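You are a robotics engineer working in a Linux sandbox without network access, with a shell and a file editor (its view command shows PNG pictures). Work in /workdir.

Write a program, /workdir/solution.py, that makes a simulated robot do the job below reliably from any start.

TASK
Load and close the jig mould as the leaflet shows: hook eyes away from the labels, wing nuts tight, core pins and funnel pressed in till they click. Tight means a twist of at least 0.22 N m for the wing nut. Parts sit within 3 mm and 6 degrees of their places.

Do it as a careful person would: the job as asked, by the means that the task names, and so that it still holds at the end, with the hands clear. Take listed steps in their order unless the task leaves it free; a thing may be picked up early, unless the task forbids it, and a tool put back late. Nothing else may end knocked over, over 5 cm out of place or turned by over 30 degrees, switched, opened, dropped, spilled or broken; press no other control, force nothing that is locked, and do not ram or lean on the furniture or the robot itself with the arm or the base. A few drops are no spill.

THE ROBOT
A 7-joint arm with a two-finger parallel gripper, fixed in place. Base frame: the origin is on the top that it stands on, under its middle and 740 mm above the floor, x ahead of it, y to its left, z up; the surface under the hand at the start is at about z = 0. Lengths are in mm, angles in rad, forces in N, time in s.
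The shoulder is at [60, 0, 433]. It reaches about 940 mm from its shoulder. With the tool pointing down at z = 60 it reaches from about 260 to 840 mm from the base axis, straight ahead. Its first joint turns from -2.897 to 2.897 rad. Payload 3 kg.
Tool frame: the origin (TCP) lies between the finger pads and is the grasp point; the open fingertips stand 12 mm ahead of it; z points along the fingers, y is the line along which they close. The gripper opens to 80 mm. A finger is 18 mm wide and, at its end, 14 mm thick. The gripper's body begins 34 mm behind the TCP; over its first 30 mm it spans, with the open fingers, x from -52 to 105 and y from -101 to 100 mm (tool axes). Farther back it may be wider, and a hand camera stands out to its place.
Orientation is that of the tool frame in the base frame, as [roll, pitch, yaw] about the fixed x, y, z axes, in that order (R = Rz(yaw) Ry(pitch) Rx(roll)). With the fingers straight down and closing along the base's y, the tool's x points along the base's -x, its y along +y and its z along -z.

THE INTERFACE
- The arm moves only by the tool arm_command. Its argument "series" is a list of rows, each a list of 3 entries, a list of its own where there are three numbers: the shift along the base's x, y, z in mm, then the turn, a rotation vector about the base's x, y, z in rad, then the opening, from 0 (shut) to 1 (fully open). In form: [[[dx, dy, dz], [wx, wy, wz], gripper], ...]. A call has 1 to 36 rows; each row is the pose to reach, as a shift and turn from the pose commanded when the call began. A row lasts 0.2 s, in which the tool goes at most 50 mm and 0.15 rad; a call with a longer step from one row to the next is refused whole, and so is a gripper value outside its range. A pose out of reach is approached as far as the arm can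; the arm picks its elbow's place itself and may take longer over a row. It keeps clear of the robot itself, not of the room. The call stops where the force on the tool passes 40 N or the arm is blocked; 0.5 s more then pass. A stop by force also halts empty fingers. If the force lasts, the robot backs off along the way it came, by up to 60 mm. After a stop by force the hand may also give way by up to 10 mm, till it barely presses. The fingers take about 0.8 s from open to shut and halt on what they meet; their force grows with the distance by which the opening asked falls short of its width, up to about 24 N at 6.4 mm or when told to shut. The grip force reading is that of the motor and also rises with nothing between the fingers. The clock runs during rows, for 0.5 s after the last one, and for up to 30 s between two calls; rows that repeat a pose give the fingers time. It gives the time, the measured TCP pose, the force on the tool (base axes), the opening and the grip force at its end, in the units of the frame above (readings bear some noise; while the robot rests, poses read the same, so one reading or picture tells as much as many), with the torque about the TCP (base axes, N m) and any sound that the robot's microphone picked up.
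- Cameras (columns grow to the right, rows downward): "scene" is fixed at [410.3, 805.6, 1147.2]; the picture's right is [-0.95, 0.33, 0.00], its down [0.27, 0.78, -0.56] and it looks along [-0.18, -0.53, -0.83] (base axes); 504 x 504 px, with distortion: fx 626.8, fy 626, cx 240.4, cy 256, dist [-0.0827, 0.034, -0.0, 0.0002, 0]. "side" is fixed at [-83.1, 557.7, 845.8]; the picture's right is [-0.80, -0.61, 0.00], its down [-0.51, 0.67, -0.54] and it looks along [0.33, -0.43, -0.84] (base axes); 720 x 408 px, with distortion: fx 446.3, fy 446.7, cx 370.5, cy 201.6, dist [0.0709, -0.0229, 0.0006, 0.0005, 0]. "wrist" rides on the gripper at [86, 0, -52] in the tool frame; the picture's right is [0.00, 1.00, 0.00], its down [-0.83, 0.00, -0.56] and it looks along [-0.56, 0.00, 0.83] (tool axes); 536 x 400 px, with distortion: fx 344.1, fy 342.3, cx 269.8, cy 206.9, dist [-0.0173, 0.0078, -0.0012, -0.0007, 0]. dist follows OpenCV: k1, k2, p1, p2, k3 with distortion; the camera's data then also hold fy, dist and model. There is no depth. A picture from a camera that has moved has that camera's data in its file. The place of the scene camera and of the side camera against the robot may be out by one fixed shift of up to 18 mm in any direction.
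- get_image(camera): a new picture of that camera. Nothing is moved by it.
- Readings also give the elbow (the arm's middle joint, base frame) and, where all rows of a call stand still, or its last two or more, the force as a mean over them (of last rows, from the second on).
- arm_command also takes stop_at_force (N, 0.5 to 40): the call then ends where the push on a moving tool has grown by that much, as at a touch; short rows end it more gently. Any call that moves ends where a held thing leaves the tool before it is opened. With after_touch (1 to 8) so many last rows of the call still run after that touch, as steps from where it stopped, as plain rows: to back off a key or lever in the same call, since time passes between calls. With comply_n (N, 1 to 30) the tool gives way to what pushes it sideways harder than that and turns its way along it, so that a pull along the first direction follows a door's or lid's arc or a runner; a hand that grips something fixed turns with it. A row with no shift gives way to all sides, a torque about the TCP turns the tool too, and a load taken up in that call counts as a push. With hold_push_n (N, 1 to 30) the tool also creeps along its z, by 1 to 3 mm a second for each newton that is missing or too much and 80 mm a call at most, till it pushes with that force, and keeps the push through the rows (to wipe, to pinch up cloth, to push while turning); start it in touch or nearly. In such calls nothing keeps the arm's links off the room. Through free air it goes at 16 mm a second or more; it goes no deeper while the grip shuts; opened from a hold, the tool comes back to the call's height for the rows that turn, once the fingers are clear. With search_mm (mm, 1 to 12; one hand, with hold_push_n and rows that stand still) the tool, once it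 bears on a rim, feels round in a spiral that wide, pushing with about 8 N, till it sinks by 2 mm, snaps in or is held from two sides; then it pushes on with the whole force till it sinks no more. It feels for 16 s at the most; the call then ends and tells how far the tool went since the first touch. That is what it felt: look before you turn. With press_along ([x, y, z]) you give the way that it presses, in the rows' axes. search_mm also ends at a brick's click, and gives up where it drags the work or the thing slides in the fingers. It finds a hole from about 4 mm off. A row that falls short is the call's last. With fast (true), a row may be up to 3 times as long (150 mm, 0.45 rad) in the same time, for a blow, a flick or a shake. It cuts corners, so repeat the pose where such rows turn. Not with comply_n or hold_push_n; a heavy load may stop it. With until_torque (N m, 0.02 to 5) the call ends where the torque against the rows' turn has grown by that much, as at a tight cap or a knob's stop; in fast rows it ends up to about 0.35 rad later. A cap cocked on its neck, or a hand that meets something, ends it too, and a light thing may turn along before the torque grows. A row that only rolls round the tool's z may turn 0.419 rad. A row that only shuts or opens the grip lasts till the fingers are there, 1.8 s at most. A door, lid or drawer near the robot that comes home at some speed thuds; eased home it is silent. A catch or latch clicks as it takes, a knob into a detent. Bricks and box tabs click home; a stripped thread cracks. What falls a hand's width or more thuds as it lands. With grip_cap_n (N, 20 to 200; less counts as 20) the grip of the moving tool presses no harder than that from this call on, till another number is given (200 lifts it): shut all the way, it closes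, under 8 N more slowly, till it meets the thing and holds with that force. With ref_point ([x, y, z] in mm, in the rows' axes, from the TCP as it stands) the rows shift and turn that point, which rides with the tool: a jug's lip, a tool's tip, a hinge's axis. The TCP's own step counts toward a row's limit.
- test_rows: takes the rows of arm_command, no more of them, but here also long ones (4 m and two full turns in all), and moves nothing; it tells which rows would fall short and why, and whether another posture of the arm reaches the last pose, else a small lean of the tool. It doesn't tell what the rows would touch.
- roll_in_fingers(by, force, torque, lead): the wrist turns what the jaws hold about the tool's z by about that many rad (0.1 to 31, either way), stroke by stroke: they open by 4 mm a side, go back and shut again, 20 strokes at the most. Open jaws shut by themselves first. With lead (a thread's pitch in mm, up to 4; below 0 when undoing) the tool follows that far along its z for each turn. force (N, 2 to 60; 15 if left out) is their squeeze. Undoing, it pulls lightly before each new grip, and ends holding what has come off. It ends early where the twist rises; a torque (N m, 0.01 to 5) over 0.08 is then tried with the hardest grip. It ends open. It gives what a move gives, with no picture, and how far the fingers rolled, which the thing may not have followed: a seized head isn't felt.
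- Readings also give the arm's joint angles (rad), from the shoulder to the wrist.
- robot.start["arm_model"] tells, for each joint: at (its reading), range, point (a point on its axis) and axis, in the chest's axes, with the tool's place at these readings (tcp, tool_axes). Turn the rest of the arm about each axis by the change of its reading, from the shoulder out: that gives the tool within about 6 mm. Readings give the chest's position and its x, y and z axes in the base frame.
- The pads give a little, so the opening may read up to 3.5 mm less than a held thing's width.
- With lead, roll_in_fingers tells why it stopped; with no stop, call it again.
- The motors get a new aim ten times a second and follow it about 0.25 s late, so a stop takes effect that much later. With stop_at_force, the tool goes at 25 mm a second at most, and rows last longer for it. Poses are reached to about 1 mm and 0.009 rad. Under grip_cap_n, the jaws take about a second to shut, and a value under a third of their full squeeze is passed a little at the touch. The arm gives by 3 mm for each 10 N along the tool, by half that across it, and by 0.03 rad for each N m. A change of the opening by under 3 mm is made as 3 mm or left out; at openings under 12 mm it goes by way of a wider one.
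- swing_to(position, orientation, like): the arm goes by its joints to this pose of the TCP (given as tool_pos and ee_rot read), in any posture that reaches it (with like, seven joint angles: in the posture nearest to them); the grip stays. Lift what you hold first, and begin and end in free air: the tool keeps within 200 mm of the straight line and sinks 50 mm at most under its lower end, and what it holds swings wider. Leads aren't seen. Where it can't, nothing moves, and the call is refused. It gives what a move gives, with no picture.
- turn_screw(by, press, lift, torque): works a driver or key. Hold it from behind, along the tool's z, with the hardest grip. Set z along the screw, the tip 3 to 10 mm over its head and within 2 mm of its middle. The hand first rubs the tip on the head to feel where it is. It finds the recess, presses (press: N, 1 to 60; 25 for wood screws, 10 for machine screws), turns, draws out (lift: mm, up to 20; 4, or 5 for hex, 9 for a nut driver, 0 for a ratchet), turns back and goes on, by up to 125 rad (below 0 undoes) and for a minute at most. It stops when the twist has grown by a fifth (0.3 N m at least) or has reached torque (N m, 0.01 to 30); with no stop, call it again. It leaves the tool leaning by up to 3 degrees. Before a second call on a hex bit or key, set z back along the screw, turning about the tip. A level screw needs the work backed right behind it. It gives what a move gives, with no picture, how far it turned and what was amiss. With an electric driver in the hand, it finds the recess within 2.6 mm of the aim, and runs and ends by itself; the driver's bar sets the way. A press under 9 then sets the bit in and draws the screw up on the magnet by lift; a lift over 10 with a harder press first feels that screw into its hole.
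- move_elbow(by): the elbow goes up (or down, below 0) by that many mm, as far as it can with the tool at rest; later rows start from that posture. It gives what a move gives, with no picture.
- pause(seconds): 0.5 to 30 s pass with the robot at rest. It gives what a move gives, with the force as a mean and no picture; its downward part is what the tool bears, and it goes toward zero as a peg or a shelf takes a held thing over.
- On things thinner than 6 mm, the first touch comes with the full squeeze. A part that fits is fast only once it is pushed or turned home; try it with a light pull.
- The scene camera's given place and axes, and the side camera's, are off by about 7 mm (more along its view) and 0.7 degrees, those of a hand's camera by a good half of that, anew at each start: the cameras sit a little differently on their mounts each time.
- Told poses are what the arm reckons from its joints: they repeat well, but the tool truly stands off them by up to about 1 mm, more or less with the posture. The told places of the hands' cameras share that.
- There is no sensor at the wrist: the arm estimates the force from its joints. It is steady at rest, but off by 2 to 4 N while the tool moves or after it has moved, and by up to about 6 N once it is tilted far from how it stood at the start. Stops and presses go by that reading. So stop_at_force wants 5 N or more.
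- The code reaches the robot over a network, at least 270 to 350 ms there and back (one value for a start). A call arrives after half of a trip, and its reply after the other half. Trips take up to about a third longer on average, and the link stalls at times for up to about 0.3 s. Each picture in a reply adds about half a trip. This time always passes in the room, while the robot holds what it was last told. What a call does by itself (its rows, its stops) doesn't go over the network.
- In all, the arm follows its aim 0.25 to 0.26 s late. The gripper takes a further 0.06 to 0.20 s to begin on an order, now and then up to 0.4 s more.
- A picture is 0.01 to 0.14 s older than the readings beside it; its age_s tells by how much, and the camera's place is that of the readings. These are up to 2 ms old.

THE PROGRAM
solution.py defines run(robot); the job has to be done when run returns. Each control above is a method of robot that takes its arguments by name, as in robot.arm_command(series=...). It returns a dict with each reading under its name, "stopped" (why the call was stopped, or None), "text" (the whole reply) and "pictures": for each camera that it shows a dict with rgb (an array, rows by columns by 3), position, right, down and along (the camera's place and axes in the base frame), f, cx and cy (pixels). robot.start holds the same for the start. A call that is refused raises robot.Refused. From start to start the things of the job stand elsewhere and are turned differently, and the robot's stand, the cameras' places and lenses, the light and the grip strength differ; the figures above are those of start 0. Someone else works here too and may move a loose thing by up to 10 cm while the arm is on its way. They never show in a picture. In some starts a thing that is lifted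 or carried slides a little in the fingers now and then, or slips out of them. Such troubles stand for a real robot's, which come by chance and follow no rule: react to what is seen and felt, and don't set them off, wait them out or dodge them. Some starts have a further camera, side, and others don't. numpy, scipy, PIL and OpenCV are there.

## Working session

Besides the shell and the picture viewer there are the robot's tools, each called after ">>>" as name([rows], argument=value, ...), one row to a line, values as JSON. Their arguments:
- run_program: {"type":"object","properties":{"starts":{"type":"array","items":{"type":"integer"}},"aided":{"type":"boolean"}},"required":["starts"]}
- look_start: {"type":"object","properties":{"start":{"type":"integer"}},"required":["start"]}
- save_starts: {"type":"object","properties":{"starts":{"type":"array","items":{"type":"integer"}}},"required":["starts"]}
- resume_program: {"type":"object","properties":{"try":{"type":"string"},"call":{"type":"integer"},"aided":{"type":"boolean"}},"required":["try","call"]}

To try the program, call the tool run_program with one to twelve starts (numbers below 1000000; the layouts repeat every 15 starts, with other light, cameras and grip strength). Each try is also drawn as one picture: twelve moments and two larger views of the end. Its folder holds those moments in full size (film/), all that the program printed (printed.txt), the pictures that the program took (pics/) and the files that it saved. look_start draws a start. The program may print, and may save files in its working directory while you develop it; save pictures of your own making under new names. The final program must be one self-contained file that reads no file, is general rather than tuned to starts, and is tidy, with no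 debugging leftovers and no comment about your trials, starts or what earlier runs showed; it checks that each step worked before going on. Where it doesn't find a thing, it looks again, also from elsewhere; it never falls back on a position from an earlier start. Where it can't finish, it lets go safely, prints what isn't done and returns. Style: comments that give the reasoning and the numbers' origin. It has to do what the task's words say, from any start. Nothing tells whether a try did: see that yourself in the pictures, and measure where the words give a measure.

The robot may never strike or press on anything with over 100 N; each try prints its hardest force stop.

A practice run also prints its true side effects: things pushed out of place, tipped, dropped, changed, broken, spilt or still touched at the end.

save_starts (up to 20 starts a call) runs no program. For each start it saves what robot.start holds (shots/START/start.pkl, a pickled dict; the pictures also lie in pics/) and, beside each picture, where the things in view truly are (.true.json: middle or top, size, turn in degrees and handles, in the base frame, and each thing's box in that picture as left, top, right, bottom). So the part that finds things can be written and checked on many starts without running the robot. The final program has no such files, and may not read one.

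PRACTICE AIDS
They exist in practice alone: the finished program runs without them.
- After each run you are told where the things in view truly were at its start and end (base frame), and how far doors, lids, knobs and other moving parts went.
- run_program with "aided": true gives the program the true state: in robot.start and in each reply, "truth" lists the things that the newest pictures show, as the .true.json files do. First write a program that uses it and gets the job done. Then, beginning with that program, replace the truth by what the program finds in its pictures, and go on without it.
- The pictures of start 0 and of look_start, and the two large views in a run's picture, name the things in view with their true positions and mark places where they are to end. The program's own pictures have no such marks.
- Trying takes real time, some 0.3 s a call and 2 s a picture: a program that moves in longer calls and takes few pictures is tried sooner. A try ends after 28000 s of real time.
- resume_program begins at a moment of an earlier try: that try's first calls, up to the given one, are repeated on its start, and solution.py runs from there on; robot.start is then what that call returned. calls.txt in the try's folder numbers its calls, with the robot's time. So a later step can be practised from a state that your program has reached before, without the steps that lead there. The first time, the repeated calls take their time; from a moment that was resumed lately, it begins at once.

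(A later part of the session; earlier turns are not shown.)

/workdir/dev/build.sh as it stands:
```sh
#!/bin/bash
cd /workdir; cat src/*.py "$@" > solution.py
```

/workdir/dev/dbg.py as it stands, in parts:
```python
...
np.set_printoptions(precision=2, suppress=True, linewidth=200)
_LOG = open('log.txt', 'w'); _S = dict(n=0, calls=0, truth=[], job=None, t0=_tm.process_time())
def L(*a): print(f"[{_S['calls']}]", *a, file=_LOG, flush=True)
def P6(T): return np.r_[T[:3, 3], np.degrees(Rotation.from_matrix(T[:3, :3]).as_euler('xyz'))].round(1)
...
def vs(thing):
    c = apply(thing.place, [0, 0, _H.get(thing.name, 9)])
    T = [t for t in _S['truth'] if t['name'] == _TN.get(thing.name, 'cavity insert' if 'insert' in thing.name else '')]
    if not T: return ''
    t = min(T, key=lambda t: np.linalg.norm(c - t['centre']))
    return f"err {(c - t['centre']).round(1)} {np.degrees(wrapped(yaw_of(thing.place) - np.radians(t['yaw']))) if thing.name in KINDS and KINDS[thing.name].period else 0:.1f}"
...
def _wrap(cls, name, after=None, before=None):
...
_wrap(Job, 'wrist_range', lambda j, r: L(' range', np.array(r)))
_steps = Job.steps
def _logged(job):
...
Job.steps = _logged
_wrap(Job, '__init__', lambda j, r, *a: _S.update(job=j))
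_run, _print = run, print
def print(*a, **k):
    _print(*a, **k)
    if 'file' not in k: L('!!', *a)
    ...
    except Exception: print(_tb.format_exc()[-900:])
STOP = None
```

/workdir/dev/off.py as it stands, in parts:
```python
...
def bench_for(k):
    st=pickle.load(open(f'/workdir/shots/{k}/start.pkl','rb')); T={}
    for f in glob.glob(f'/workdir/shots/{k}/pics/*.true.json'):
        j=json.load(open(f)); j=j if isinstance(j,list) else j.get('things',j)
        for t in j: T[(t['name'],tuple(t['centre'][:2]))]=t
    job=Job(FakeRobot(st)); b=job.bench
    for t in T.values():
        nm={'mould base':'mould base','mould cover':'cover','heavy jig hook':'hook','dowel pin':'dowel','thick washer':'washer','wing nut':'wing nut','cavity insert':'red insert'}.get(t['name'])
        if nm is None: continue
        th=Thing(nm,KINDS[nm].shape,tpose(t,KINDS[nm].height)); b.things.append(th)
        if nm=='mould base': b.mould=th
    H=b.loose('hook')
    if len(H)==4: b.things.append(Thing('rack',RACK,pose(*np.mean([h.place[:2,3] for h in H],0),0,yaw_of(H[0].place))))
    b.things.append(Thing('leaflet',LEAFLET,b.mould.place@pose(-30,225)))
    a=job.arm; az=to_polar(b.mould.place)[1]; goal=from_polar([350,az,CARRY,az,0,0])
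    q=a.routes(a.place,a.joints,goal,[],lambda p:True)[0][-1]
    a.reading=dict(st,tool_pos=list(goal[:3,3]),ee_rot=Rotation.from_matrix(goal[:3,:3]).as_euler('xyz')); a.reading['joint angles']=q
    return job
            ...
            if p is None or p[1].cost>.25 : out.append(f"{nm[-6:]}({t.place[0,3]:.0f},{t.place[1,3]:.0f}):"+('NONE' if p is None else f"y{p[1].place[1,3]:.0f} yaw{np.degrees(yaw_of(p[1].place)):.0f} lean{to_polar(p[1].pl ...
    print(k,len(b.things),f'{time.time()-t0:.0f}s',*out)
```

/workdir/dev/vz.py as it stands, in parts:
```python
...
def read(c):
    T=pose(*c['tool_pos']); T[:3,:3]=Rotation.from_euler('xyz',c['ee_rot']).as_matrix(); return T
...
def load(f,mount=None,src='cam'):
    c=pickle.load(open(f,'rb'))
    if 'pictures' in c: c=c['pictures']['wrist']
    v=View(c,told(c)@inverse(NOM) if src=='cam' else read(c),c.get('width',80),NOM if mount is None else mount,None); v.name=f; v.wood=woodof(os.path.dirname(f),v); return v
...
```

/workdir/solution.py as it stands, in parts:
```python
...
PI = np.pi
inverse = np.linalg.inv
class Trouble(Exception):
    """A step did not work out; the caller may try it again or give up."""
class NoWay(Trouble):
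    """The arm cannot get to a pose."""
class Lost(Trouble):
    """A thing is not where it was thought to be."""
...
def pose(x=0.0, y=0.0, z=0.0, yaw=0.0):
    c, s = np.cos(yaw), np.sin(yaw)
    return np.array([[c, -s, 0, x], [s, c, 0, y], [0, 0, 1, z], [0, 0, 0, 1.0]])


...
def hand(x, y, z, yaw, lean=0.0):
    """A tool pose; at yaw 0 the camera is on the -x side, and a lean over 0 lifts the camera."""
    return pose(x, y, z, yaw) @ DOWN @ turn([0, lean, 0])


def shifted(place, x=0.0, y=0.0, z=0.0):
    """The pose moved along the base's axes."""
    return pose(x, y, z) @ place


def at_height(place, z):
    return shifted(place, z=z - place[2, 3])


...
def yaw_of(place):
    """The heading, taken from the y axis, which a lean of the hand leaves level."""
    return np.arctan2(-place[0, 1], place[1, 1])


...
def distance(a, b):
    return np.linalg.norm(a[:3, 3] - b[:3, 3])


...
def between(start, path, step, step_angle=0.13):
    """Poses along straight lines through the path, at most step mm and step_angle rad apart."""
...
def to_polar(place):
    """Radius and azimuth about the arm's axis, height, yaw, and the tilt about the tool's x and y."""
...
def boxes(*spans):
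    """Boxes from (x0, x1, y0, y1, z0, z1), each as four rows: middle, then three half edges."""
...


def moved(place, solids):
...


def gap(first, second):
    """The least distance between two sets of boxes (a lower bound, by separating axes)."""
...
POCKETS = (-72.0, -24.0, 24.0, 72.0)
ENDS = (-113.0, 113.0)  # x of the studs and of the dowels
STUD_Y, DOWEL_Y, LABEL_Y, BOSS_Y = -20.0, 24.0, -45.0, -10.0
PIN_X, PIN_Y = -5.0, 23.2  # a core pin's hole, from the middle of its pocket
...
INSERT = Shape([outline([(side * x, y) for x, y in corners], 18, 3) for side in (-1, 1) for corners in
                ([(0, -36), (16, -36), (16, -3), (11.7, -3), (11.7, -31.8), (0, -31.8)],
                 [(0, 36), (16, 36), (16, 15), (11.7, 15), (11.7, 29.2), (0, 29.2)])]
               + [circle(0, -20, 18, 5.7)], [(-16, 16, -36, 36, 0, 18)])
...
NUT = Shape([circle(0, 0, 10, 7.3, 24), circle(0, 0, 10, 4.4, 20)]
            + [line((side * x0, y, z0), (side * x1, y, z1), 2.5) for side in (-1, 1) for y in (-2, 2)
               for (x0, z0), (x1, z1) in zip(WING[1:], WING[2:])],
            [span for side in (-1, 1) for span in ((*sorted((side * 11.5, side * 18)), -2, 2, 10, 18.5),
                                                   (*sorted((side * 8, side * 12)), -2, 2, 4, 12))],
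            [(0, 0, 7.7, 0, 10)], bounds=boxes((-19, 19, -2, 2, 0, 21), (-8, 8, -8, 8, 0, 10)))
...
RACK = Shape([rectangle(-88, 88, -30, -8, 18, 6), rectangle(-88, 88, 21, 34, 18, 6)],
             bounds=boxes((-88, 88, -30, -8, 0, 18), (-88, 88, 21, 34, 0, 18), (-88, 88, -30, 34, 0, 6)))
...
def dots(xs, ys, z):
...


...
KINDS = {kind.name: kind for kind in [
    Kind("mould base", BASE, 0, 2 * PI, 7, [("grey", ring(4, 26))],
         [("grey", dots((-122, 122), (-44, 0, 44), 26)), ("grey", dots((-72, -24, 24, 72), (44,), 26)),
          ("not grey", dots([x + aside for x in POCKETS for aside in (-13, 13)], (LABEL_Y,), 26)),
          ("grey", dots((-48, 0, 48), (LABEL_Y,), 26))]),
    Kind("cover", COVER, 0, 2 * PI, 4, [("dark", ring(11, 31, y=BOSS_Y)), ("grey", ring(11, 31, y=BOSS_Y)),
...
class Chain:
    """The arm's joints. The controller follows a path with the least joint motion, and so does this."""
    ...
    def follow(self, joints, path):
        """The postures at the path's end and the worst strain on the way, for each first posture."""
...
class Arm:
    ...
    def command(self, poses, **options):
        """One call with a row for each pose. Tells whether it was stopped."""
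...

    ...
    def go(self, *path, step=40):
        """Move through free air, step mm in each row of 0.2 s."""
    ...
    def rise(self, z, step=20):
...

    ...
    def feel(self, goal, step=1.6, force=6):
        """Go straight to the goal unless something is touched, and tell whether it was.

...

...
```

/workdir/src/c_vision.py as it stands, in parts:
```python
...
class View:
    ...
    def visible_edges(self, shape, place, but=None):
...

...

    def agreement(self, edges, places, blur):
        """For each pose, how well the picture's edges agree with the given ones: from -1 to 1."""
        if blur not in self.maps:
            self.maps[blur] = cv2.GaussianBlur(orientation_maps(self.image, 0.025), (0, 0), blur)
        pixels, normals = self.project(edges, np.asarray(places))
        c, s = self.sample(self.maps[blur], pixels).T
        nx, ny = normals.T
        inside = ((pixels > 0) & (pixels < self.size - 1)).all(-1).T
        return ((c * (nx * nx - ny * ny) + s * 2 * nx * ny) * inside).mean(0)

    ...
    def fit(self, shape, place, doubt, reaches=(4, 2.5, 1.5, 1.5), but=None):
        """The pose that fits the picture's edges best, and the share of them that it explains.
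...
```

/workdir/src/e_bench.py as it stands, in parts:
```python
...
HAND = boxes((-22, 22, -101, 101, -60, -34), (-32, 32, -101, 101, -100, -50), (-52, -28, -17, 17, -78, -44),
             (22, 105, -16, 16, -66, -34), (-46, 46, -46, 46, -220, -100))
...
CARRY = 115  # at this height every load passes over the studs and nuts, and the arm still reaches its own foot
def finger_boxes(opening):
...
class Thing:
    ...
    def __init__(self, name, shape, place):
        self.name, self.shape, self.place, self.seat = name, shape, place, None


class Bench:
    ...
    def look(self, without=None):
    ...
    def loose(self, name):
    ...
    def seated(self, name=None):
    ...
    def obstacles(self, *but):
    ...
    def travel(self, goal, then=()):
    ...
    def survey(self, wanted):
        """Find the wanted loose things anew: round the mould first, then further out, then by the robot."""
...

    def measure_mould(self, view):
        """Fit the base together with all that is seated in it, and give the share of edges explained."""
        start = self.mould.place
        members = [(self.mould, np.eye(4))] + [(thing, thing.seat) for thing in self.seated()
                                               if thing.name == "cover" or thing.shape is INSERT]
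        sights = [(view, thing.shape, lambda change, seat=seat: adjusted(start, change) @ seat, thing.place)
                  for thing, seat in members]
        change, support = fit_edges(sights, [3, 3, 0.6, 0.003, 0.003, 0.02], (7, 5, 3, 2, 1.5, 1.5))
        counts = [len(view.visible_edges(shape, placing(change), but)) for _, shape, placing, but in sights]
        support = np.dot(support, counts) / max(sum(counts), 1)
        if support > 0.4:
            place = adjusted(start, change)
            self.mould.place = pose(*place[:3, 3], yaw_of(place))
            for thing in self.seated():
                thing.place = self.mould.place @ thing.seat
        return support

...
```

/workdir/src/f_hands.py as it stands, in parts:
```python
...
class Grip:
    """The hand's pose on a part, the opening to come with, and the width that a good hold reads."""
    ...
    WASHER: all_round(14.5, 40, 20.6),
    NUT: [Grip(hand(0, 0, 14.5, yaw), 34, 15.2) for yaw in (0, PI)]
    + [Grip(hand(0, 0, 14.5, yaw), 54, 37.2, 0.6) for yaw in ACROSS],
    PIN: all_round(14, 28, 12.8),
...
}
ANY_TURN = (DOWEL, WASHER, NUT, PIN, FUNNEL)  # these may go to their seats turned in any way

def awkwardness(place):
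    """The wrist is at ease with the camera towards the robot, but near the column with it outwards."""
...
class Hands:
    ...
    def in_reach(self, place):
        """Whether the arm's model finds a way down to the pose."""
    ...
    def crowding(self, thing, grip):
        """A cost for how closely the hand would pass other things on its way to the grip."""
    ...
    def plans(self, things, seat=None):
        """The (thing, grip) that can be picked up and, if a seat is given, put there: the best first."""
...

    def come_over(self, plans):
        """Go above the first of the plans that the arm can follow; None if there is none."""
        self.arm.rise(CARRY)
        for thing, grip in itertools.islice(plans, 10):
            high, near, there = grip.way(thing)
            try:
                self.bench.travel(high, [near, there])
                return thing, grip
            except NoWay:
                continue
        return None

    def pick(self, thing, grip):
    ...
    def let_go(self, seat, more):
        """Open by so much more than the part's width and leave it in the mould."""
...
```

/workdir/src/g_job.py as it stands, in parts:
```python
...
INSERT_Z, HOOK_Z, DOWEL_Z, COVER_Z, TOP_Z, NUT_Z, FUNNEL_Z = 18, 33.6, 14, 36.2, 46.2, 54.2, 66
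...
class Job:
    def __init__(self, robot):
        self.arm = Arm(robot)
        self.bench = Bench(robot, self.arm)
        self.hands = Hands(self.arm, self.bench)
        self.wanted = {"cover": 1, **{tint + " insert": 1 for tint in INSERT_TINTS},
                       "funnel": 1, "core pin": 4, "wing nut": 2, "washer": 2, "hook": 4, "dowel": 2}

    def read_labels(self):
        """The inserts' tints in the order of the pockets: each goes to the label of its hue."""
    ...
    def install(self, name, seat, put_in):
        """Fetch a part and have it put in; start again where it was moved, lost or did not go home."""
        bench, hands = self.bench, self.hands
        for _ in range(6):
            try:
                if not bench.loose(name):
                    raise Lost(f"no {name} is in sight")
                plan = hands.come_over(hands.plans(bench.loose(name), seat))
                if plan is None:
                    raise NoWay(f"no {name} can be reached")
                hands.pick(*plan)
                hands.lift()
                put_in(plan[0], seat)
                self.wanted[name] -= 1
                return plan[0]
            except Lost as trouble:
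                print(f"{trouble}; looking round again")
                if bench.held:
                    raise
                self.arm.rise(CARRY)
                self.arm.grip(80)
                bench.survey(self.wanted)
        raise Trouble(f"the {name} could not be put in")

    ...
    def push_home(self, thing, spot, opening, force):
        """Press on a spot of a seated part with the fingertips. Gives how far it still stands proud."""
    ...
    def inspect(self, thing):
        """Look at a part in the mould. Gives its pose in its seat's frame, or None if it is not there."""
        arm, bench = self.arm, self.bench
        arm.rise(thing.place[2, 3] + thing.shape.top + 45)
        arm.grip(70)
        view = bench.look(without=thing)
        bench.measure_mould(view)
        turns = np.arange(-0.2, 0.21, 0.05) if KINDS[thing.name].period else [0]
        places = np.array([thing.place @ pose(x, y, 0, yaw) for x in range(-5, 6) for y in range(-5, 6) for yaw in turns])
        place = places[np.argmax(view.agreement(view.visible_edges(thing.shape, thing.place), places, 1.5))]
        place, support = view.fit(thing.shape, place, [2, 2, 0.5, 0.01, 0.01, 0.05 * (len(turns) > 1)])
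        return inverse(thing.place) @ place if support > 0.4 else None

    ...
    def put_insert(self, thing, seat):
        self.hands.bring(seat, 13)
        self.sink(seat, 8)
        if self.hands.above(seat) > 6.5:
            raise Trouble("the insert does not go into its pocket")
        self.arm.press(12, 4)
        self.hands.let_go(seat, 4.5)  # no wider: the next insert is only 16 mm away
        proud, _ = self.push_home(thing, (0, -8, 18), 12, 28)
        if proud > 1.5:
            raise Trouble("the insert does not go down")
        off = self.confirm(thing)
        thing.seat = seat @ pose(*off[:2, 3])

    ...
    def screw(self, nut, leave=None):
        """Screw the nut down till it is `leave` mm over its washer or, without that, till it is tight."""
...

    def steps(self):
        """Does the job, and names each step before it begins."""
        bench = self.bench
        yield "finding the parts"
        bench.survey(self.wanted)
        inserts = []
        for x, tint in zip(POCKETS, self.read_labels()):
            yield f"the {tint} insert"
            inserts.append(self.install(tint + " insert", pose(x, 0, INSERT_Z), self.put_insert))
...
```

```bash
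cd /workdir; python - <<'E'
import re
def sub(f,a,b,n=1):
    s=open(f).read(); assert s.count(a)>=1,(f,a); open(f,'w').write(s.replace(a,b) if n==0 else s.replace(a,b,n))
# edge-only local search
sub('src/c_vision.py','''    def agreement(self, edges, places, blur):''','''    def locate(self, shape, place, reach, twist, doubt):
        """By edges alone, the pose within reach and twist of the given one; also gives the support."""
        step = max(1, reach / 12)
        steps = np.arange(-reach, reach + 0.1, step)
        yaws = np.linspace(-twist, twist, 2 * int(twist * np.abs(shape.boxes[:, :, :2]).max() / step / 1.5) + 1) if twist else [0]
        places = np.array([place @ pose(x, y, 0, yaw) for x in steps for y in steps for yaw in yaws])
        edges = self.visible_edges(shape, place)
        if len(edges) < 6:
            return place, 0.0
        scores = self.agreement(edges[::len(edges) // 90 + 1], places, 1.5 * step)
        return max((self.fit(shape, guess, doubt) for guess in places[np.argsort(-scores)[:12:4]]), key=lambda fit: fit[1])

    def agreement(self, edges, places, blur):''')
sub('src/f_hands.py','''    NUT: [Grip(hand(0, 0, 14.5, yaw), 34, 15.2) for yaw in (0, PI)]
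''','''    # Up to 0.5 rad off its wings the pads still hold the nut by its hub.
    NUT: [Grip(hand(0, 0, 14.5, yaw + aside), 34, 15.2, abs(aside) / 2) for yaw in (0, PI) for aside in (0, -0.42, 0.42)]
''')
sub('src/f_hands.py','''ANY_TURN =''','''

def touches(spots):
    """Ways to rest the shut fingertips, or one of the open ones, on one of these spots."""
    ways = []
    for spot, yaw, lean, aside in itertools.product(spots, np.arange(0, 2 * PI, PI / 8), (0, -0.25, -0.45), (0, -47, 47)):
        place = hand(*spot, yaw, lean) @ pose(-7 * bool(lean), aside, -12)
        ways.append(Grip(place, 80 * bool(aside), 0, 0.5 * bool(aside) - 1.5 * lean + 0.004 * np.hypot(*spot[:2])))
    return ways


TOUCHES = {INSERT: touches(dots((-10, 0, 10), (-26, 26), 18)), RACK: touches(dots(np.arange(-72, 73, 24), (-19,), 18))}
ANY_TURN =''')
sub('src/f_hands.py','''    def come_over(self, plans):
        """Go above the first of the plans that the arm can follow; None if there is none."""
        self.arm.rise(CARRY)
        for thing, grip in itertools.islice(plans, 10):
            high, near, there = grip.way(thing)
            try:
                self.bench.travel(high, [near, there])
                return thing, grip
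            except NoWay:
                continue
        return None
''','''    def come_over(self, plans, shift=(0, 0)):
        """Go above the first of the plans that the arm can follow; None if there is none."""
        self.arm.rise(CARRY)
        for thing, grip in itertools.islice(plans, 10):
            high, near, there = grip.way(thing)
            try:
                self.bench.travel(high, [near, there, shifted(there, *shift)])
                return thing, grip
            except NoWay:
                continue
        return None

    def make_room(self, thing, parts, seat):
        """Slide a thing by the shortest free way to where the parts (itself, or those on it) can be taken."""
        bench, group = self.bench, [thing, *(part for part in parts if part is not thing)]
        places, others = [member.place for member in group], bench.obstacles(*group)
        least = min(4, gap(moved(thing.place, thing.shape.boxes), others) - 0.5)
        for reach, angle in itertools.product(range(30, 151, 20), np.arange(0, 2 * PI, PI / 8)):
            shift = reach * np.array([np.cos(angle), np.sin(angle)])
            way = [moved(shifted(thing.place, *shift * share), thing.shape.boxes) for share in np.arange(0.125, 1.1, 0.125)]
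            if gap(np.vstack(way), others) < least or gap(way[-1], np.vstack([others, bench.strangers])) < 15:
                continue
            for member, place in zip(group, places):
                member.place = shifted(place, *shift)
            roomy = all(any(self.crowding(part, grip) + grip.cost < 0.16 and self.in_reach(part.place @ grip.place)
                            for _, grip in self.plans([part], seat)) for part in parts)
            for member, place in zip(group, places):
                member.place = place
            if roomy and self.slide(thing, shift, group[1:]):
                return
        raise NoWay(f"no room can be made round the {thing.name}")

    def slide(self, thing, shift, riders=()):
        """Draw a thing along the table under a fingertip. Tells whether the hand had a way to do so."""
        arm, bench = self.arm, self.bench
        others = bench.obstacles(thing, *riders)

        def free(touch):
            solids = moved(thing.place @ touch.place, np.vstack([HAND, finger_boxes(touch.opening)]))
            return all(gap(moved(pose(*np.multiply(shift, share)), solids), others) > 2.5 for share in np.arange(0, 1.1, 0.125))

        ways = sorted(TOUCHES[thing.shape], key=lambda touch: touch.cost + awkwardness(thing.place @ touch.place))
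        plan = self.come_over(((thing, touch) for touch in ways if free(touch) and self.crowding(thing, touch) < np.inf), shift)
        if plan is None:
            return False
        bench.follow(thing, riders, 8)
        _, near, there = plan[1].way(thing)
        arm.grip(plan[1].opening)
        arm.go(at_height(near, arm.height), near, there @ pose(z=-8), step=20)
        arm.feel(there @ pose(z=6))
        start = arm.place
        # The pads hold better than the table does; the push is kept above the error of its reading.
        arm.command([start] * 3 + between(start, [shifted(start, *shift)], 6), hold_push_n=9, press_along=[0, 0, -1])
        for member in (thing, *riders):
            member.place = shifted(member.place, *(arm.place - start)[:2, 3])
        arm.go(arm.place @ pose(z=-40), step=15)
        arm.rise(CARRY)
        bench.follow(thing, riders, 24)
        return True
''')
sub('src/e_bench.py','''    def measure_mould(self, view):''','''    def follow(self, thing, riders, reach):
        """Measure a thing that is slid about, and move what lies on it along."""
        self.arm.grip(80)
        place, support = self.look(without=thing).locate(thing.shape, thing.place, reach, reach / 50, [2, 2, 0, 0, 0, 0.03])
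        if support < 0.3:
            raise Lost(f"the {thing.name} is not where it was")
        for member in (*riders, thing):
            member.place = place @ inverse(thing.place) @ member.place

    def measure_mould(self, view):''')
sub('src/e_bench.py','''        self.name, self.shape, self.place, self.seat = name, shape, place, None
''','''        self.name, self.shape, self.place, self.seat = name, shape, place, None
        self.home = place
''')
sub('src/g_job.py','''                if plan is None:
                    raise NoWay(f"no {name} can be reached")
''','''                if plan is None:
                    parts = bench.loose(name)
                    hands.make_room(bench.loose("rack")[0] if name == "hook" else parts[0], parts, seat)
                    continue
''')
sub('src/g_job.py','''        turns = np.arange(-0.2, 0.21, 0.05) if KINDS[thing.name].period else [0]
        places = np.array([thing.place @ pose(x, y, 0, yaw) for x in range(-5, 6) for y in range(-5, 6) for yaw in turns])
        place = places[np.argmax(view.agreement(view.visible_edges(thing.shape, thing.place), places, 1.5))]
        place, support = view.fit(thing.shape, place, [2, 2, 0.5, 0.01, 0.01, 0.05 * (len(turns) > 1)])
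''','''        twist = 0.2 * bool(KINDS[thing.name].period)
        place, support = view.locate(thing.shape, thing.place, 5, twist, [2, 2, 0.5, 0.01, 0.01, twist / 4])
''')
sub('src/g_job.py','''        self.hands.let_go(seat, 4.5)  # no wider: the next insert is only 16 mm away
        proud, _ = self.push_home(thing, (0, -8, 18), 12, 28)
        if proud > 1.5:
''','''        self.hands.let_go(seat, 3.2)  # no wider: the next insert is only 16 mm away
        proud, _ = self.push_home(thing, (0, -8, 18), 12, 28)
        if proud > 0.8:  # it sits askew in its pocket
            proud = max(self.push_home(thing, (0, y, 18), 12, 28)[0] for y in (24, -24))
        if proud > 1.5:
''')
s=open('src/g_job.py').read()
i=s.index('    def steps(self):')
s=s[:i]+'''    # --- the steps

    def find_parts(self):
        self.bench.survey(self.wanted)
        self.tints = self.read_labels()

    def load_insert(self, pocket):
        self.install(self.tints[pocket] + " insert", pose(POCKETS[pocket], 0, INSERT_Z), self.put_insert)

    def load_hook(self, pocket):
        insert = self.bench.seated(self.tints[pocket] + " insert")[0]
        self.install("hook", insert.seat @ pose(-0.3, -3, HOOK_Z - INSERT_Z), self.put_hook)

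    def put_rack_back(self):
        for rack in self.bench.loose("rack"):
            for _ in range(3):
                if distance(rack.place, rack.home) > 20:
                    self.hands.slide(rack, (rack.home - rack.place)[:2, 3])
            if distance(rack.place, rack.home) > 40:
                raise Trouble("the rack does not go back to its place")

    def tighten_nuts(self):
        first, second = self.bench.seated("wing nut")
        for nut in (second, first, second):
            self.screw(nut)

    def steps(self):
        """The job in the leaflet's order, as (name, method, arguments)."""
        install = self.install
        return [("finding the parts", self.find_parts),
                *[(f"insert {k + 1}", self.load_insert, k) for k in range(4)],
                *[(f"hook {k + 1}", self.load_hook, k) for k in range(4)],
                ("putting the hooks' rack back", self.put_rack_back),
                *[(f"dowel {k + 1}", install, "dowel", pose(x, DOWEL_Y, DOWEL_Z), self.put_dowel) for k, x in enumerate(ENDS)],
                ("the cover", install, "cover", pose(z=COVER_Z), self.put_cover),
                *[(f"washer {k + 1}", install, "washer", pose(x, STUD_Y, TOP_Z), self.put_washer) for k, x in enumerate(ENDS)],
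                ("wing nut 1", install, "wing nut", pose(ENDS[0], STUD_Y, NUT_Z), self.put_nut),
                # The studs stand outside the inserts that carry the cover, so one tight nut alone would tip it.
                ("running wing nut 1 down", lambda: self.screw(self.bench.seated("wing nut")[0], leave=0.6)),
                ("wing nut 2", install, "wing nut", pose(ENDS[1], STUD_Y, NUT_Z), self.put_nut),
                ("tightening the wing nuts", self.tighten_nuts),
                *[(f"core pin {k + 1}", install, "core pin", pose(x + PIN_X, PIN_Y, TOP_Z), self.put_pin)
                  for k, x in enumerate(POCKETS)],
                ("the funnel", install, "funnel", pose(0, BOSS_Y, FUNNEL_Z), self.put_funnel),
                ("clearing the hand", self.arm.rise, CARRY + 10)]


def run(robot):
    steps = Job(robot).steps()
    for number, (_, method, *arguments) in enumerate(steps):
        try:
            method(*arguments)
        except (Trouble, robot.Refused) as trouble:
            print(f"Stopped: {trouble}. Not done: {', '.join(step[0] for step in steps[number:])}.")
            return
    print("The mould is loaded and closed.")
'''
open('src/g_job.py','w').write(s)
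sub('src/g_job.py','''"hook": 4, "dowel": 2}
''','''"hook": 4, "dowel": 2}
        self.tints = None
''')
# dbg: state saving / resuming
s=open('dev/dbg.py').read()
i=s.index('_steps = Job.steps'); j=s.index("_wrap(Job, '__init__'")
s=s[:i]+'''_wrap(Bench, 'follow', lambda b, r, t, *a: L(f" v{_S['n']} follow", t.name, P6(t.place), vs(t)))
_wrap(Hands, 'slide', lambda h, r, t, s, *a: L(' slid', t.name, np.array(s), r), lambda h, t, s, *a: L(' slide', t.name, P6(t.place), np.array(s)))
_SH = {k: v for k, v in globals().items() if isinstance(v, Shape)}
class _P(_pk.Pickler):
    def persistent_id(s, o):
        if isinstance(o, Shape): return next(k for k, v in _SH.items() if v is o)
        if isinstance(o, _Robot): return 'robot'
        if isinstance(o, View): return 'view'
        if isinstance(o, (Job, Arm, Bench, Hands)): return type(o).__name__
        if isinstance(o, (Thing, Chain, Grip)):
            if id(o) in s.seen: return ('ref', id(o))
            s.seen[id(o)] = o; return ('obj', id(o), type(o).__name__, o.__dict__)
def _save(job, k):
    with open(f'state_{k:02d}.pk', 'wb') as f:
        p = _P(f); p.seen = {}
        p.dump(dict(step=k, call=_S['calls'], n=_S['n'], parts=[{a: b for a, b in o.__dict__.items() if a != 'reading'} for o in (job, job.arm, job.bench, job.hands)]))
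def _load(job, robot):
    import io, base64, zlib
    seen = {}
    class U(_pk.Unpickler):
        def persistent_load(s, i):
            if isinstance(i, str): return {**_SH, 'robot': robot, 'view': None, 'Job': job, 'Arm': job.arm, 'Bench': job.bench, 'Hands': job.hands}[i]
            if i[0] == 'obj':
                seen[i[1]] = o = object.__new__(globals()[i[2]]); o.__dict__.update(i[3])
            return seen[i[1]]
    d = U(io.BytesIO(zlib.decompress(base64.b64decode(STATE)))).load()
    for o, p in zip((job, job.arm, job.bench, job.hands), d['parts']): o.__dict__.update(p)
    job.bench.views = []; _S.update(calls=d['call'], n=d['n']); return d['step']
_steps = Job.steps
def _logged(job):
    first = _load(job, job.arm.robot) if STATE else 0
    def step(k, name, method, *a):
        _save(job, k); L('==', k, name, 't', job.arm.reading['time_s'], 'cpu', round(_tm.process_time() - _S['t0']), 'wall', round(_tm.time() - _S['w0']))
        method(*a)
    S = [(s[0], step, k, *s) for k, s in enumerate(_steps(job))]
    return [s for s in S[first:STOP] if s[2] not in SKIP]
Job.steps = _logged
_chain = Chain.__init__
Chain.__init__ = lambda c, start: None if STATE else _chain(c, start)
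'''+s[j:]
s=s.replace("t0=_tm.process_time())","t0=_tm.process_time(), w0=_tm.time())").replace("STOP = None","STOP, STATE, SKIP = None, None, ()")
open('dev/dbg.py','w').write(s)
E
cat > dev/res.sh <<'E'
#!/bin/bash
# usage: res.sh rundir step [extra python line]   -> builds solution.py for resume and prints the call number
cd /workdir; f=$(ls -d runs/$1* | head -1); st=$(find $f -name "state_$(printf %02d $2).pk")
dev/build.sh dev/dbg.py
python - "$st" >> solution.py <<'P'
import sys,zlib,base64
print('STATE =',repr(base64.b64encode(zlib.compress(open(sys.argv[1],'rb').read())).decode()))
P
echo "$3" >> solution.py; echo $f; grep -h "== $2 " $(find $f -name log.txt)
E
chmod +x dev/res.sh; dev/build.sh; cd dev; cat > off3.py <<'E'
from off import *
for k in range(15):
    job=bench_for(k); b=job.bench; h=job.hands
    b.things=[t for t in b.things if t.name!='leaflet']
    def co(plans,shift=(0,0)):
        for t,g in itertools.islice(plans,10):
            if h.in_reach(t.place@g.place): 
                print('      slide',np.round(shift),'touch',g.place[:3,3].round(),'yaw',round(np.degrees(yaw_of(t.place@g.place))),'lean',to_polar(g.place)[5].round(2),g.opening,f'{time.time()-t0:.0f}s'); raise StopIteration
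    h.come_over=co
    for nm,seat in (('red insert',pose(-72,0,18)),('hook',pose(72,-3,33.6)),('wing nut',pose(113,-20,54))):
        bad=[t for t in b.loose(nm) if next((p for p in h.plans([t],seat) if h.in_reach(t.place@p[1].place)),None) is None]
        if nm=='hook' and bad:
            b.things=[t for t in b.things if t.name!='hook' or t in bad]
            if not b.loose('rack'): print(k,'no rack'); continue
        for t in ([b.loose('rack')[0]] if nm=='hook' and bad else bad):
            print(k,t.name,t.place[:2,3].round(),round(np.degrees(yaw_of(t.place)))); t0=time.time()
            try: h.make_room(t,bad if nm=='hook' else [t],seat)
            except StopIteration: pass
            except Exception as e: print('     ',repr(e),f'{time.time()-t0:.0f}s')
E
time python off3.py
```

```text
0 red insert [162. 242.] -67
      slide [70.  0.] touch [10. 26. 30.] yaw -112 lean 0.0 0 5s
0 rack [ 185. -225.] -107
      NoWay('no room can be made round the rack') 0s
1 red insert [105. 227.] -86
      NoWay('no room can be made round the red insert') 7s
1 rack [ 138. -241.] -60
      NoWay('no room can be made round the rack') 0s
3 rack [  43. -239.] -117
      NoWay('no room can be made round the rack') 1s
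4 red insert [100. 276.] -113
      slide [27. 65.] touch [  0. -26.  30.] yaw -90 lean 0.0 0 2s
4 red insert [315. 228.] -92
      slide [28. 11.] touch [ 0. 26. 30.] yaw 43 lean 0.0 0 0s
5 red insert [ 89. 290.] -120
      slide [-19.  46.] touch [ 0. 26. 30.] yaw -97 lean 0.0 0 2s
5 rack [ 129. -234.] -110
      NoWay('no room can be made round the rack') 0s
8 rack [ 199. -196.] -82
      NoWay('no room can be made round the rack') 0s
9 red insert [187. 127.] -89
      slide [65. 27.] touch [ 1. 22. 31.] yaw -156 lean -0.25 0 3s
9 rack [  93. -266.] -82
      NoWay('no room can be made round the rack') 0s
10 red insert [245. 246.] -126
      slide [11. 28.] touch [-10. -26.  30.] yaw 54 lean 0.0 0 1s
10 rack [ 211. -218.] -102
      NoWay('no room can be made round the rack') 0s
11 rack [ 135. -236.] -76
      NoWay('no room can be made round the rack') 0s
real	0m50.876s
user	0m50.297s
sys	0m0.190s
```

```bash
cd /workdir; python - <<'E'
def sub(f,a,b,n=1):
    s=open(f).read(); assert s.count(a)>=1,(f,a); open(f,'w').write(s.replace(a,b) if n==0 else s.replace(a,b,n))
sub('src/f_hands.py','''            roomy = all(any(self.crowding(part, grip) + grip.cost < 0.16 and self.in_reach(part.place @ grip.place)
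                            for _, grip in self.plans([part], seat)) for part in parts)
''','''            roomy = all(any(grip.cost < 0.2 and gap(moved(part.place @ grip.place, HAND), others) > 20
                            and self.in_reach(part.place @ grip.place) for _, grip in self.plans([part], seat))
                        for part in parts)
''')
E
dev/build.sh; cd dev; time python off3.py; python - <<'E'
from off import *
job=bench_for(1); b=job.bench; h=job.hands
for t in b.things: print(t.name,t.place[:2,3].round(),round(np.degrees(yaw_of(t.place))))
t=[t for t in b.loose('red insert') if t.place[0,3]<110][0]
R=[]
for g in TOUCHES[INSERT]:
    solids=np.vstack([HAND,finger_boxes(g.opening)])
    R.append((gap(moved(t.place@g.place,solids),b.obstacles(t)),h.crowding(t,g),g))
for r in sorted(R,key=lambda r:-r[0])[:8]: print(round(r[0],1),r[1],r[2].place[:3,3].round(),round(np.degrees(yaw_of(t.place@r[2].place))),to_polar(r[2].place)[5].round(2),r[2].opening,h.in_reach(t.place@r[2].place))
E
```

```text
0 red insert [162. 242.] -67
      slide [65. 27.] touch [10. 26. 30.] yaw -112 lean 0.0 0 4s
0 rack [ 185. -225.] -107
      slide [ -0. -30.] touch [  0. -19.  30.] yaw 118 lean 0.0 0 0s
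1 red insert [105. 227.] -86
      NoWay('no room can be made round the red insert') 6s
1 rack [ 138. -241.] -60
      slide [ -0. -90.] touch [  0. -19.  30.] yaw 120 lean 0.0 0 1s
3 rack [  43. -239.] -117
      slide [ -0. -90.] touch [  0. -19.  30.] yaw 63 lean 0.0 0 1s
4 red insert [100. 276.] -113
      slide [27. 65.] touch [  0. -26.  30.] yaw -90 lean 0.0 0 2s
4 red insert [315. 228.] -92
      slide [28. 11.] touch [ 0. 26. 30.] yaw 43 lean 0.0 0 0s
5 red insert [ 89. 290.] -120
      slide [-19.  46.] touch [ 0. 26. 30.] yaw -97 lean 0.0 0 2s
5 rack [ 129. -234.] -110
      slide [ 19. -46.] touch [ 24. -19.  30.] yaw 92 lean 0.0 0 1s
8 rack [ 199. -196.] -82
      slide [ 27. -65.] touch [  0. -19.  30.] yaw 120 lean 0.0 0 0s
9 red insert [187. 127.] -89
      slide [83. 34.] touch [ 1. 22. 31.] yaw -156 lean -0.25 0 5s
9 rack [  93. -266.] -82
      slide [ -0. -70.] touch [  0. -19.  30.] yaw 98 lean 0.0 0 0s
10 red insert [245. 246.] -126
      slide [19. 46.] touch [-10. -26.  30.] yaw 54 lean 0.0 0 3s
10 rack [ 211. -218.] -102
      slide [46. 19.] touch [  0. -19.  30.] yaw 123 lean 0.0 0 1s
11 rack [ 135. -236.] -76
      slide [ -42. -102.] touch [  0. -19.  30.] yaw 104 lean 0.0 0 1s
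mould base [245.  65.] -90
red insert [105. 227.] -86
hook [ 102. -178.] -60
red insert [376. 261.] -106
hook [ 126. -220.] -60
red insert [328. 361.] -87
hook [ 150. -262.] -60
red insert [234. 242.] -93
hook [ 174. -303.] -60
dowel [ 361. -151.] -90
dowel [ 361. -199.] -90
cover [388.  69.] -86
washer [217. 313.] -116
washer [136. 312.] -93
wing nut [345. 434.] -39
wing nut [431. 371.] -137
rack [ 138. -241.] -60
leaflet [470.  95.] -90
1.0 inf [-27. -18.  32.] -109 -0.45 80 True
-0.9 inf [-9. 73. 32.] -86 -0.45 80 True
-1.9 inf [ 9. 69. 32.] -109 -0.45 80 True
-3.1 inf [ 1. 73. 32.] -86 -0.45 80 True
-6.3 inf [-42.  -8.  32.] -131 -0.45 80 True
-6.4 inf [19. 69. 32.] -109 -0.45 80 True
-7.4 inf [-6. 73. 31.] -86 -0.25 80 True
-8.9 inf [-17. -18.  32.] -109 -0.45 80 True
real	0m49.242s
user	0m49.123s
sys	0m0.112s
```

```bash
cd /workdir; python - <<'E'
def sub(f,a,b,n=1):
    s=open(f).read(); assert s.count(a)>=1,(f,a); open(f,'w').write(s.replace(a,b) if n==0 else s.replace(a,b,n))
sub('src/f_hands.py','(0, -0.25, -0.45), (0, -47, 47)','(0, -0.3, 0.3, -0.5, 0.6), (0, -47, 47)')
sub('src/f_hands.py','pose(-7 * bool(lean), aside, -12)','pose(7 * np.sign(lean), aside, -12)')
sub('src/f_hands.py','0.5 * bool(aside) - 1.5 * lean','0.5 * bool(aside) + 1.5 * abs(lean)')
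E
dev/build.sh; cd dev; python - <<'E'
from off import *
job=bench_for(1); b=job.bench; h=job.hands
t=[t for t in b.loose('red insert') if t.place[0,3]<110][0]
R=[]
for g in TOUCHES[INSERT]:
    solids=np.vstack([HAND,finger_boxes(g.opening)])
    R.append((gap(moved(t.place@g.place,solids),b.obstacles(t)),h.crowding(t,g),g))
for r in sorted(R,key=lambda r:-r[0])[:8]: print(round(r[0],1),r[1],r[2].place[:3,3].round(),round(np.degrees(yaw_of(t.place@r[2].place))),to_polar(r[2].place)[5].round(2),r[2].opening,h.in_reach(t.place@r[2].place))
E
python off3.py | head -6
```

```text
4.7 0.2192412516687733 [-44.  -7.  32.] 49 0.6 80 True
4.7 0.21998474765590684 [-28. -18.  32.] -109 -0.5 80 True
-1.0 inf [-10.  73.  32.] -86 -0.5 80 True
-1.0 inf [ 0. 73. 32.] -86 -0.5 80 True
-1.1 inf [-11.  73.  32.] 94 0.6 80 True
-1.1 inf [-1. 73. 32.] 94 0.6 80 True
-1.2 inf [ 8. 69. 32.] -109 -0.5 80 True
-1.4 inf [ 7. 70. 32.] 71 0.6 80 True
0 red insert [162. 242.] -67
      slide [65. 27.] touch [10. 26. 30.] yaw -112 lean 0.0 0 5s
0 rack [ 185. -225.] -107
      slide [ -0. -30.] touch [  0. -19.  30.] yaw 118 lean 0.0 0 0s
1 red insert [105. 227.] -86
      slide [-50. 120.] touch [-28. -18.  32.] yaw -109 lean -0.5 80 6s
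```

```bash
cd /workdir; dev/build.sh dev/dbg.py; python -c "import solution"
```

```text
(no output)
```

>>> run_program(starts=[15,16], aided=true)

```text
start 15: the program ran to its end; ended at 228 s after 135 calls; force stops 0; side effects: jm insert2 is still touched; picture: runs/033_start15/film.png
truly, at the start (base frame, mm): mould base middle [245.0, 65.0, 32.0], turned -90.0 degrees; cavity insert middle [176.0, 350.0, 9.0], turned -70.0 degrees; heavy jig hook middle [206.0, -156.0, 19.0], turned -107.0 degrees; cavity insert middle [388.0, 281.0, 9.0], turned -69.0 degrees; heavy jig hook middle [192.0, -202.0, 19.0], turned -107.0 degrees; cavity insert middle [433.0, 347.0, 9.0], turned -102.0 degrees; heavy jig hook middle [178.0, -248.0, 19.0], turned -107.0 degrees; cavity insert middle [162.0, 242.0, 9.0], turned -67.0 degrees; heavy jig hook middle [165.0, -294.0, 19.0], turned -107.0 degrees; dowel pin middle [358.0, -174.0, 27.0], turned -85.0 degrees; dowel pin middle [361.0, -222.0, 27.0], turned -85.0 degrees; mould cover middle [421.0, 62.0, 16.0], turned -87.0 degrees; thick washer middle [190.0, 421.0, 4.0], turned -96.0 degrees; thick washer middle [256.0, 437.0, 4.0], turned -118.0 degrees; wing nut middle [314.0, 334.0, 11.0], turned -49.0 degrees; wing nut middle [335.0, 413.0, 11.0], turned -106.0 degrees
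truly, at the end (base frame, mm): mould base middle [245.0, 67.0, 32.0], turned -90.0 degrees; cavity insert middle [245.0, 139.0, 27.0], turned -90.0 degrees; heavy jig hook middle [206.0, -156.0, 19.0], turned -107.0 degrees; cavity insert middle [245.0, 91.0, 27.0], turned -90.0 degrees; heavy jig hook middle [192.0, -202.0, 19.0], turned -107.0 degrees; cavity insert middle [347.0, 157.0, 106.0], turned -96.0 degrees; heavy jig hook middle [178.0, -248.0, 19.0], turned -107.0 degrees; cavity insert middle [162.0, 242.0, 9.0], turned -67.0 degrees; heavy jig hook middle [165.0, -294.0, 19.0], turned -107.0 degrees; dowel pin middle [358.0, -174.0, 27.0], turned -85.0 degrees; dowel pin middle [361.0, -222.0, 27.0], turned -85.0 degrees; mould cover middle [421.0, 62.0, 16.0], turned -87.0 degrees; thick washer middle [190.0, 421.0, 4.0], turned -96.0 degrees; thick washer middle [256.0, 437.0, 4.0], turned -118.0 degrees; wing nut middle [314.0, 334.0, 11.0], turned -49.0 degrees; wing nut middle [335.0, 413.0, 11.0], turned -106.0 degrees
Stopped: no way to the seat of the yellow insert. Not done: insert 3, insert 4, hook 1, hook 2, hook 3, hook 4, putting the hooks' rack back, dowel 1, dowel 2, the cover, washer 1, washer 2, wing nut 1, running wing nut 1 down, wing nut 2, tightening the wing nuts, core pin 1, core pin 2, core pin 3, core pin 4, the funnel, clearing the hand.

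start 16: the program ran to its end; ended at 415 s after 231 calls; force stops 3, the hardest at 80 N; side effects: none; picture: runs/033_start16/film.png
truly, at the start (base frame, mm): mould base middle [245.0, 65.0, 32.0], turned -90.0 degrees; cavity insert middle [105.0, 227.0, 9.0], turned -86.0 degrees; heavy jig hook middle [102.0, -178.0, 19.0], turned -60.0 degrees; cavity insert middle [376.0, 261.0, 9.0], turned -106.0 degrees; heavy jig hook middle [126.0, -220.0, 19.0], turned -60.0 degrees; cavity insert middle [328.0, 361.0, 9.0], turned -87.0 degrees; heavy jig hook middle [150.0, -262.0, 19.0], turned -60.0 degrees; cavity insert middle [234.0, 242.0, 9.0], turned -93.0 degrees; heavy jig hook middle [174.0, -303.0, 19.0], turned -60.0 degrees; dowel pin middle [361.0, -151.0, 27.0], turned -90.0 degrees; dowel pin middle [361.0, -199.0, 27.0], turned -90.0 degrees; mould cover middle [388.0, 69.0, 16.0], turned -86.0 degrees; thick washer middle [217.0, 313.0, 4.0], turned -116.0 degrees; thick washer middle [136.0, 312.0, 4.0], turned -93.0 degrees; wing nut middle [345.0, 434.0, 11.0], turned -39.0 degrees; wing nut middle [431.0, 371.0, 11.0], turned -137.0 degrees
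truly, at the end (base frame, mm): mould base middle [245.0, 66.0, 32.0], turned -90.0 degrees; cavity insert middle [245.0, 139.0, 27.0], turned -90.0 degrees; heavy jig hook middle [102.0, -178.0, 19.0], turned -60.0 degrees; cavity insert middle [245.0, 91.0, 27.0], turned -90.0 degrees; heavy jig hook middle [126.0, -220.0, 19.0], turned -60.0 degrees; cavity insert middle [245.0, 43.0, 28.0], turned -90.0 degrees; heavy jig hook middle [150.0, -262.0, 19.0], turned -60.0 degrees; cavity insert middle [244.0, -6.0, 31.0], turned -91.0 degrees; heavy jig hook middle [174.0, -303.0, 19.0], turned -60.0 degrees; dowel pin middle [361.0, -151.0, 27.0], turned -90.0 degrees; dowel pin middle [361.0, -199.0, 27.0], turned -90.0 degrees; mould cover middle [388.0, 69.0, 16.0], turned -86.0 degrees; thick washer middle [217.0, 313.0, 4.0], turned -116.0 degrees; thick washer middle [136.0, 312.0, 4.0], turned -93.0 degrees; wing nut middle [345.0, 434.0, 11.0], turned -39.0 degrees; wing nut middle [431.0, 371.0, 11.0], turned -137.0 degrees
the red insert is not where it was; looking round again
Stopped: the arm did not get there: stopped in row 3: the force on the tool passed its limit at 80 N (the readings are from after the stop); the commanded pose is now the measured one. Not done: insert 4, hook 1, hook 2, hook 3, hook 4, putting the hooks' rack back, dowel 1, dowel 2, the cover, washer 1, washer 2, wing nut 1, running wing nut 1 down, wing nut 2, tightening the wing nuts, core pin 1, core pin 2, core pin 3, core pin 4, the funnel, clearing the hand.
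```

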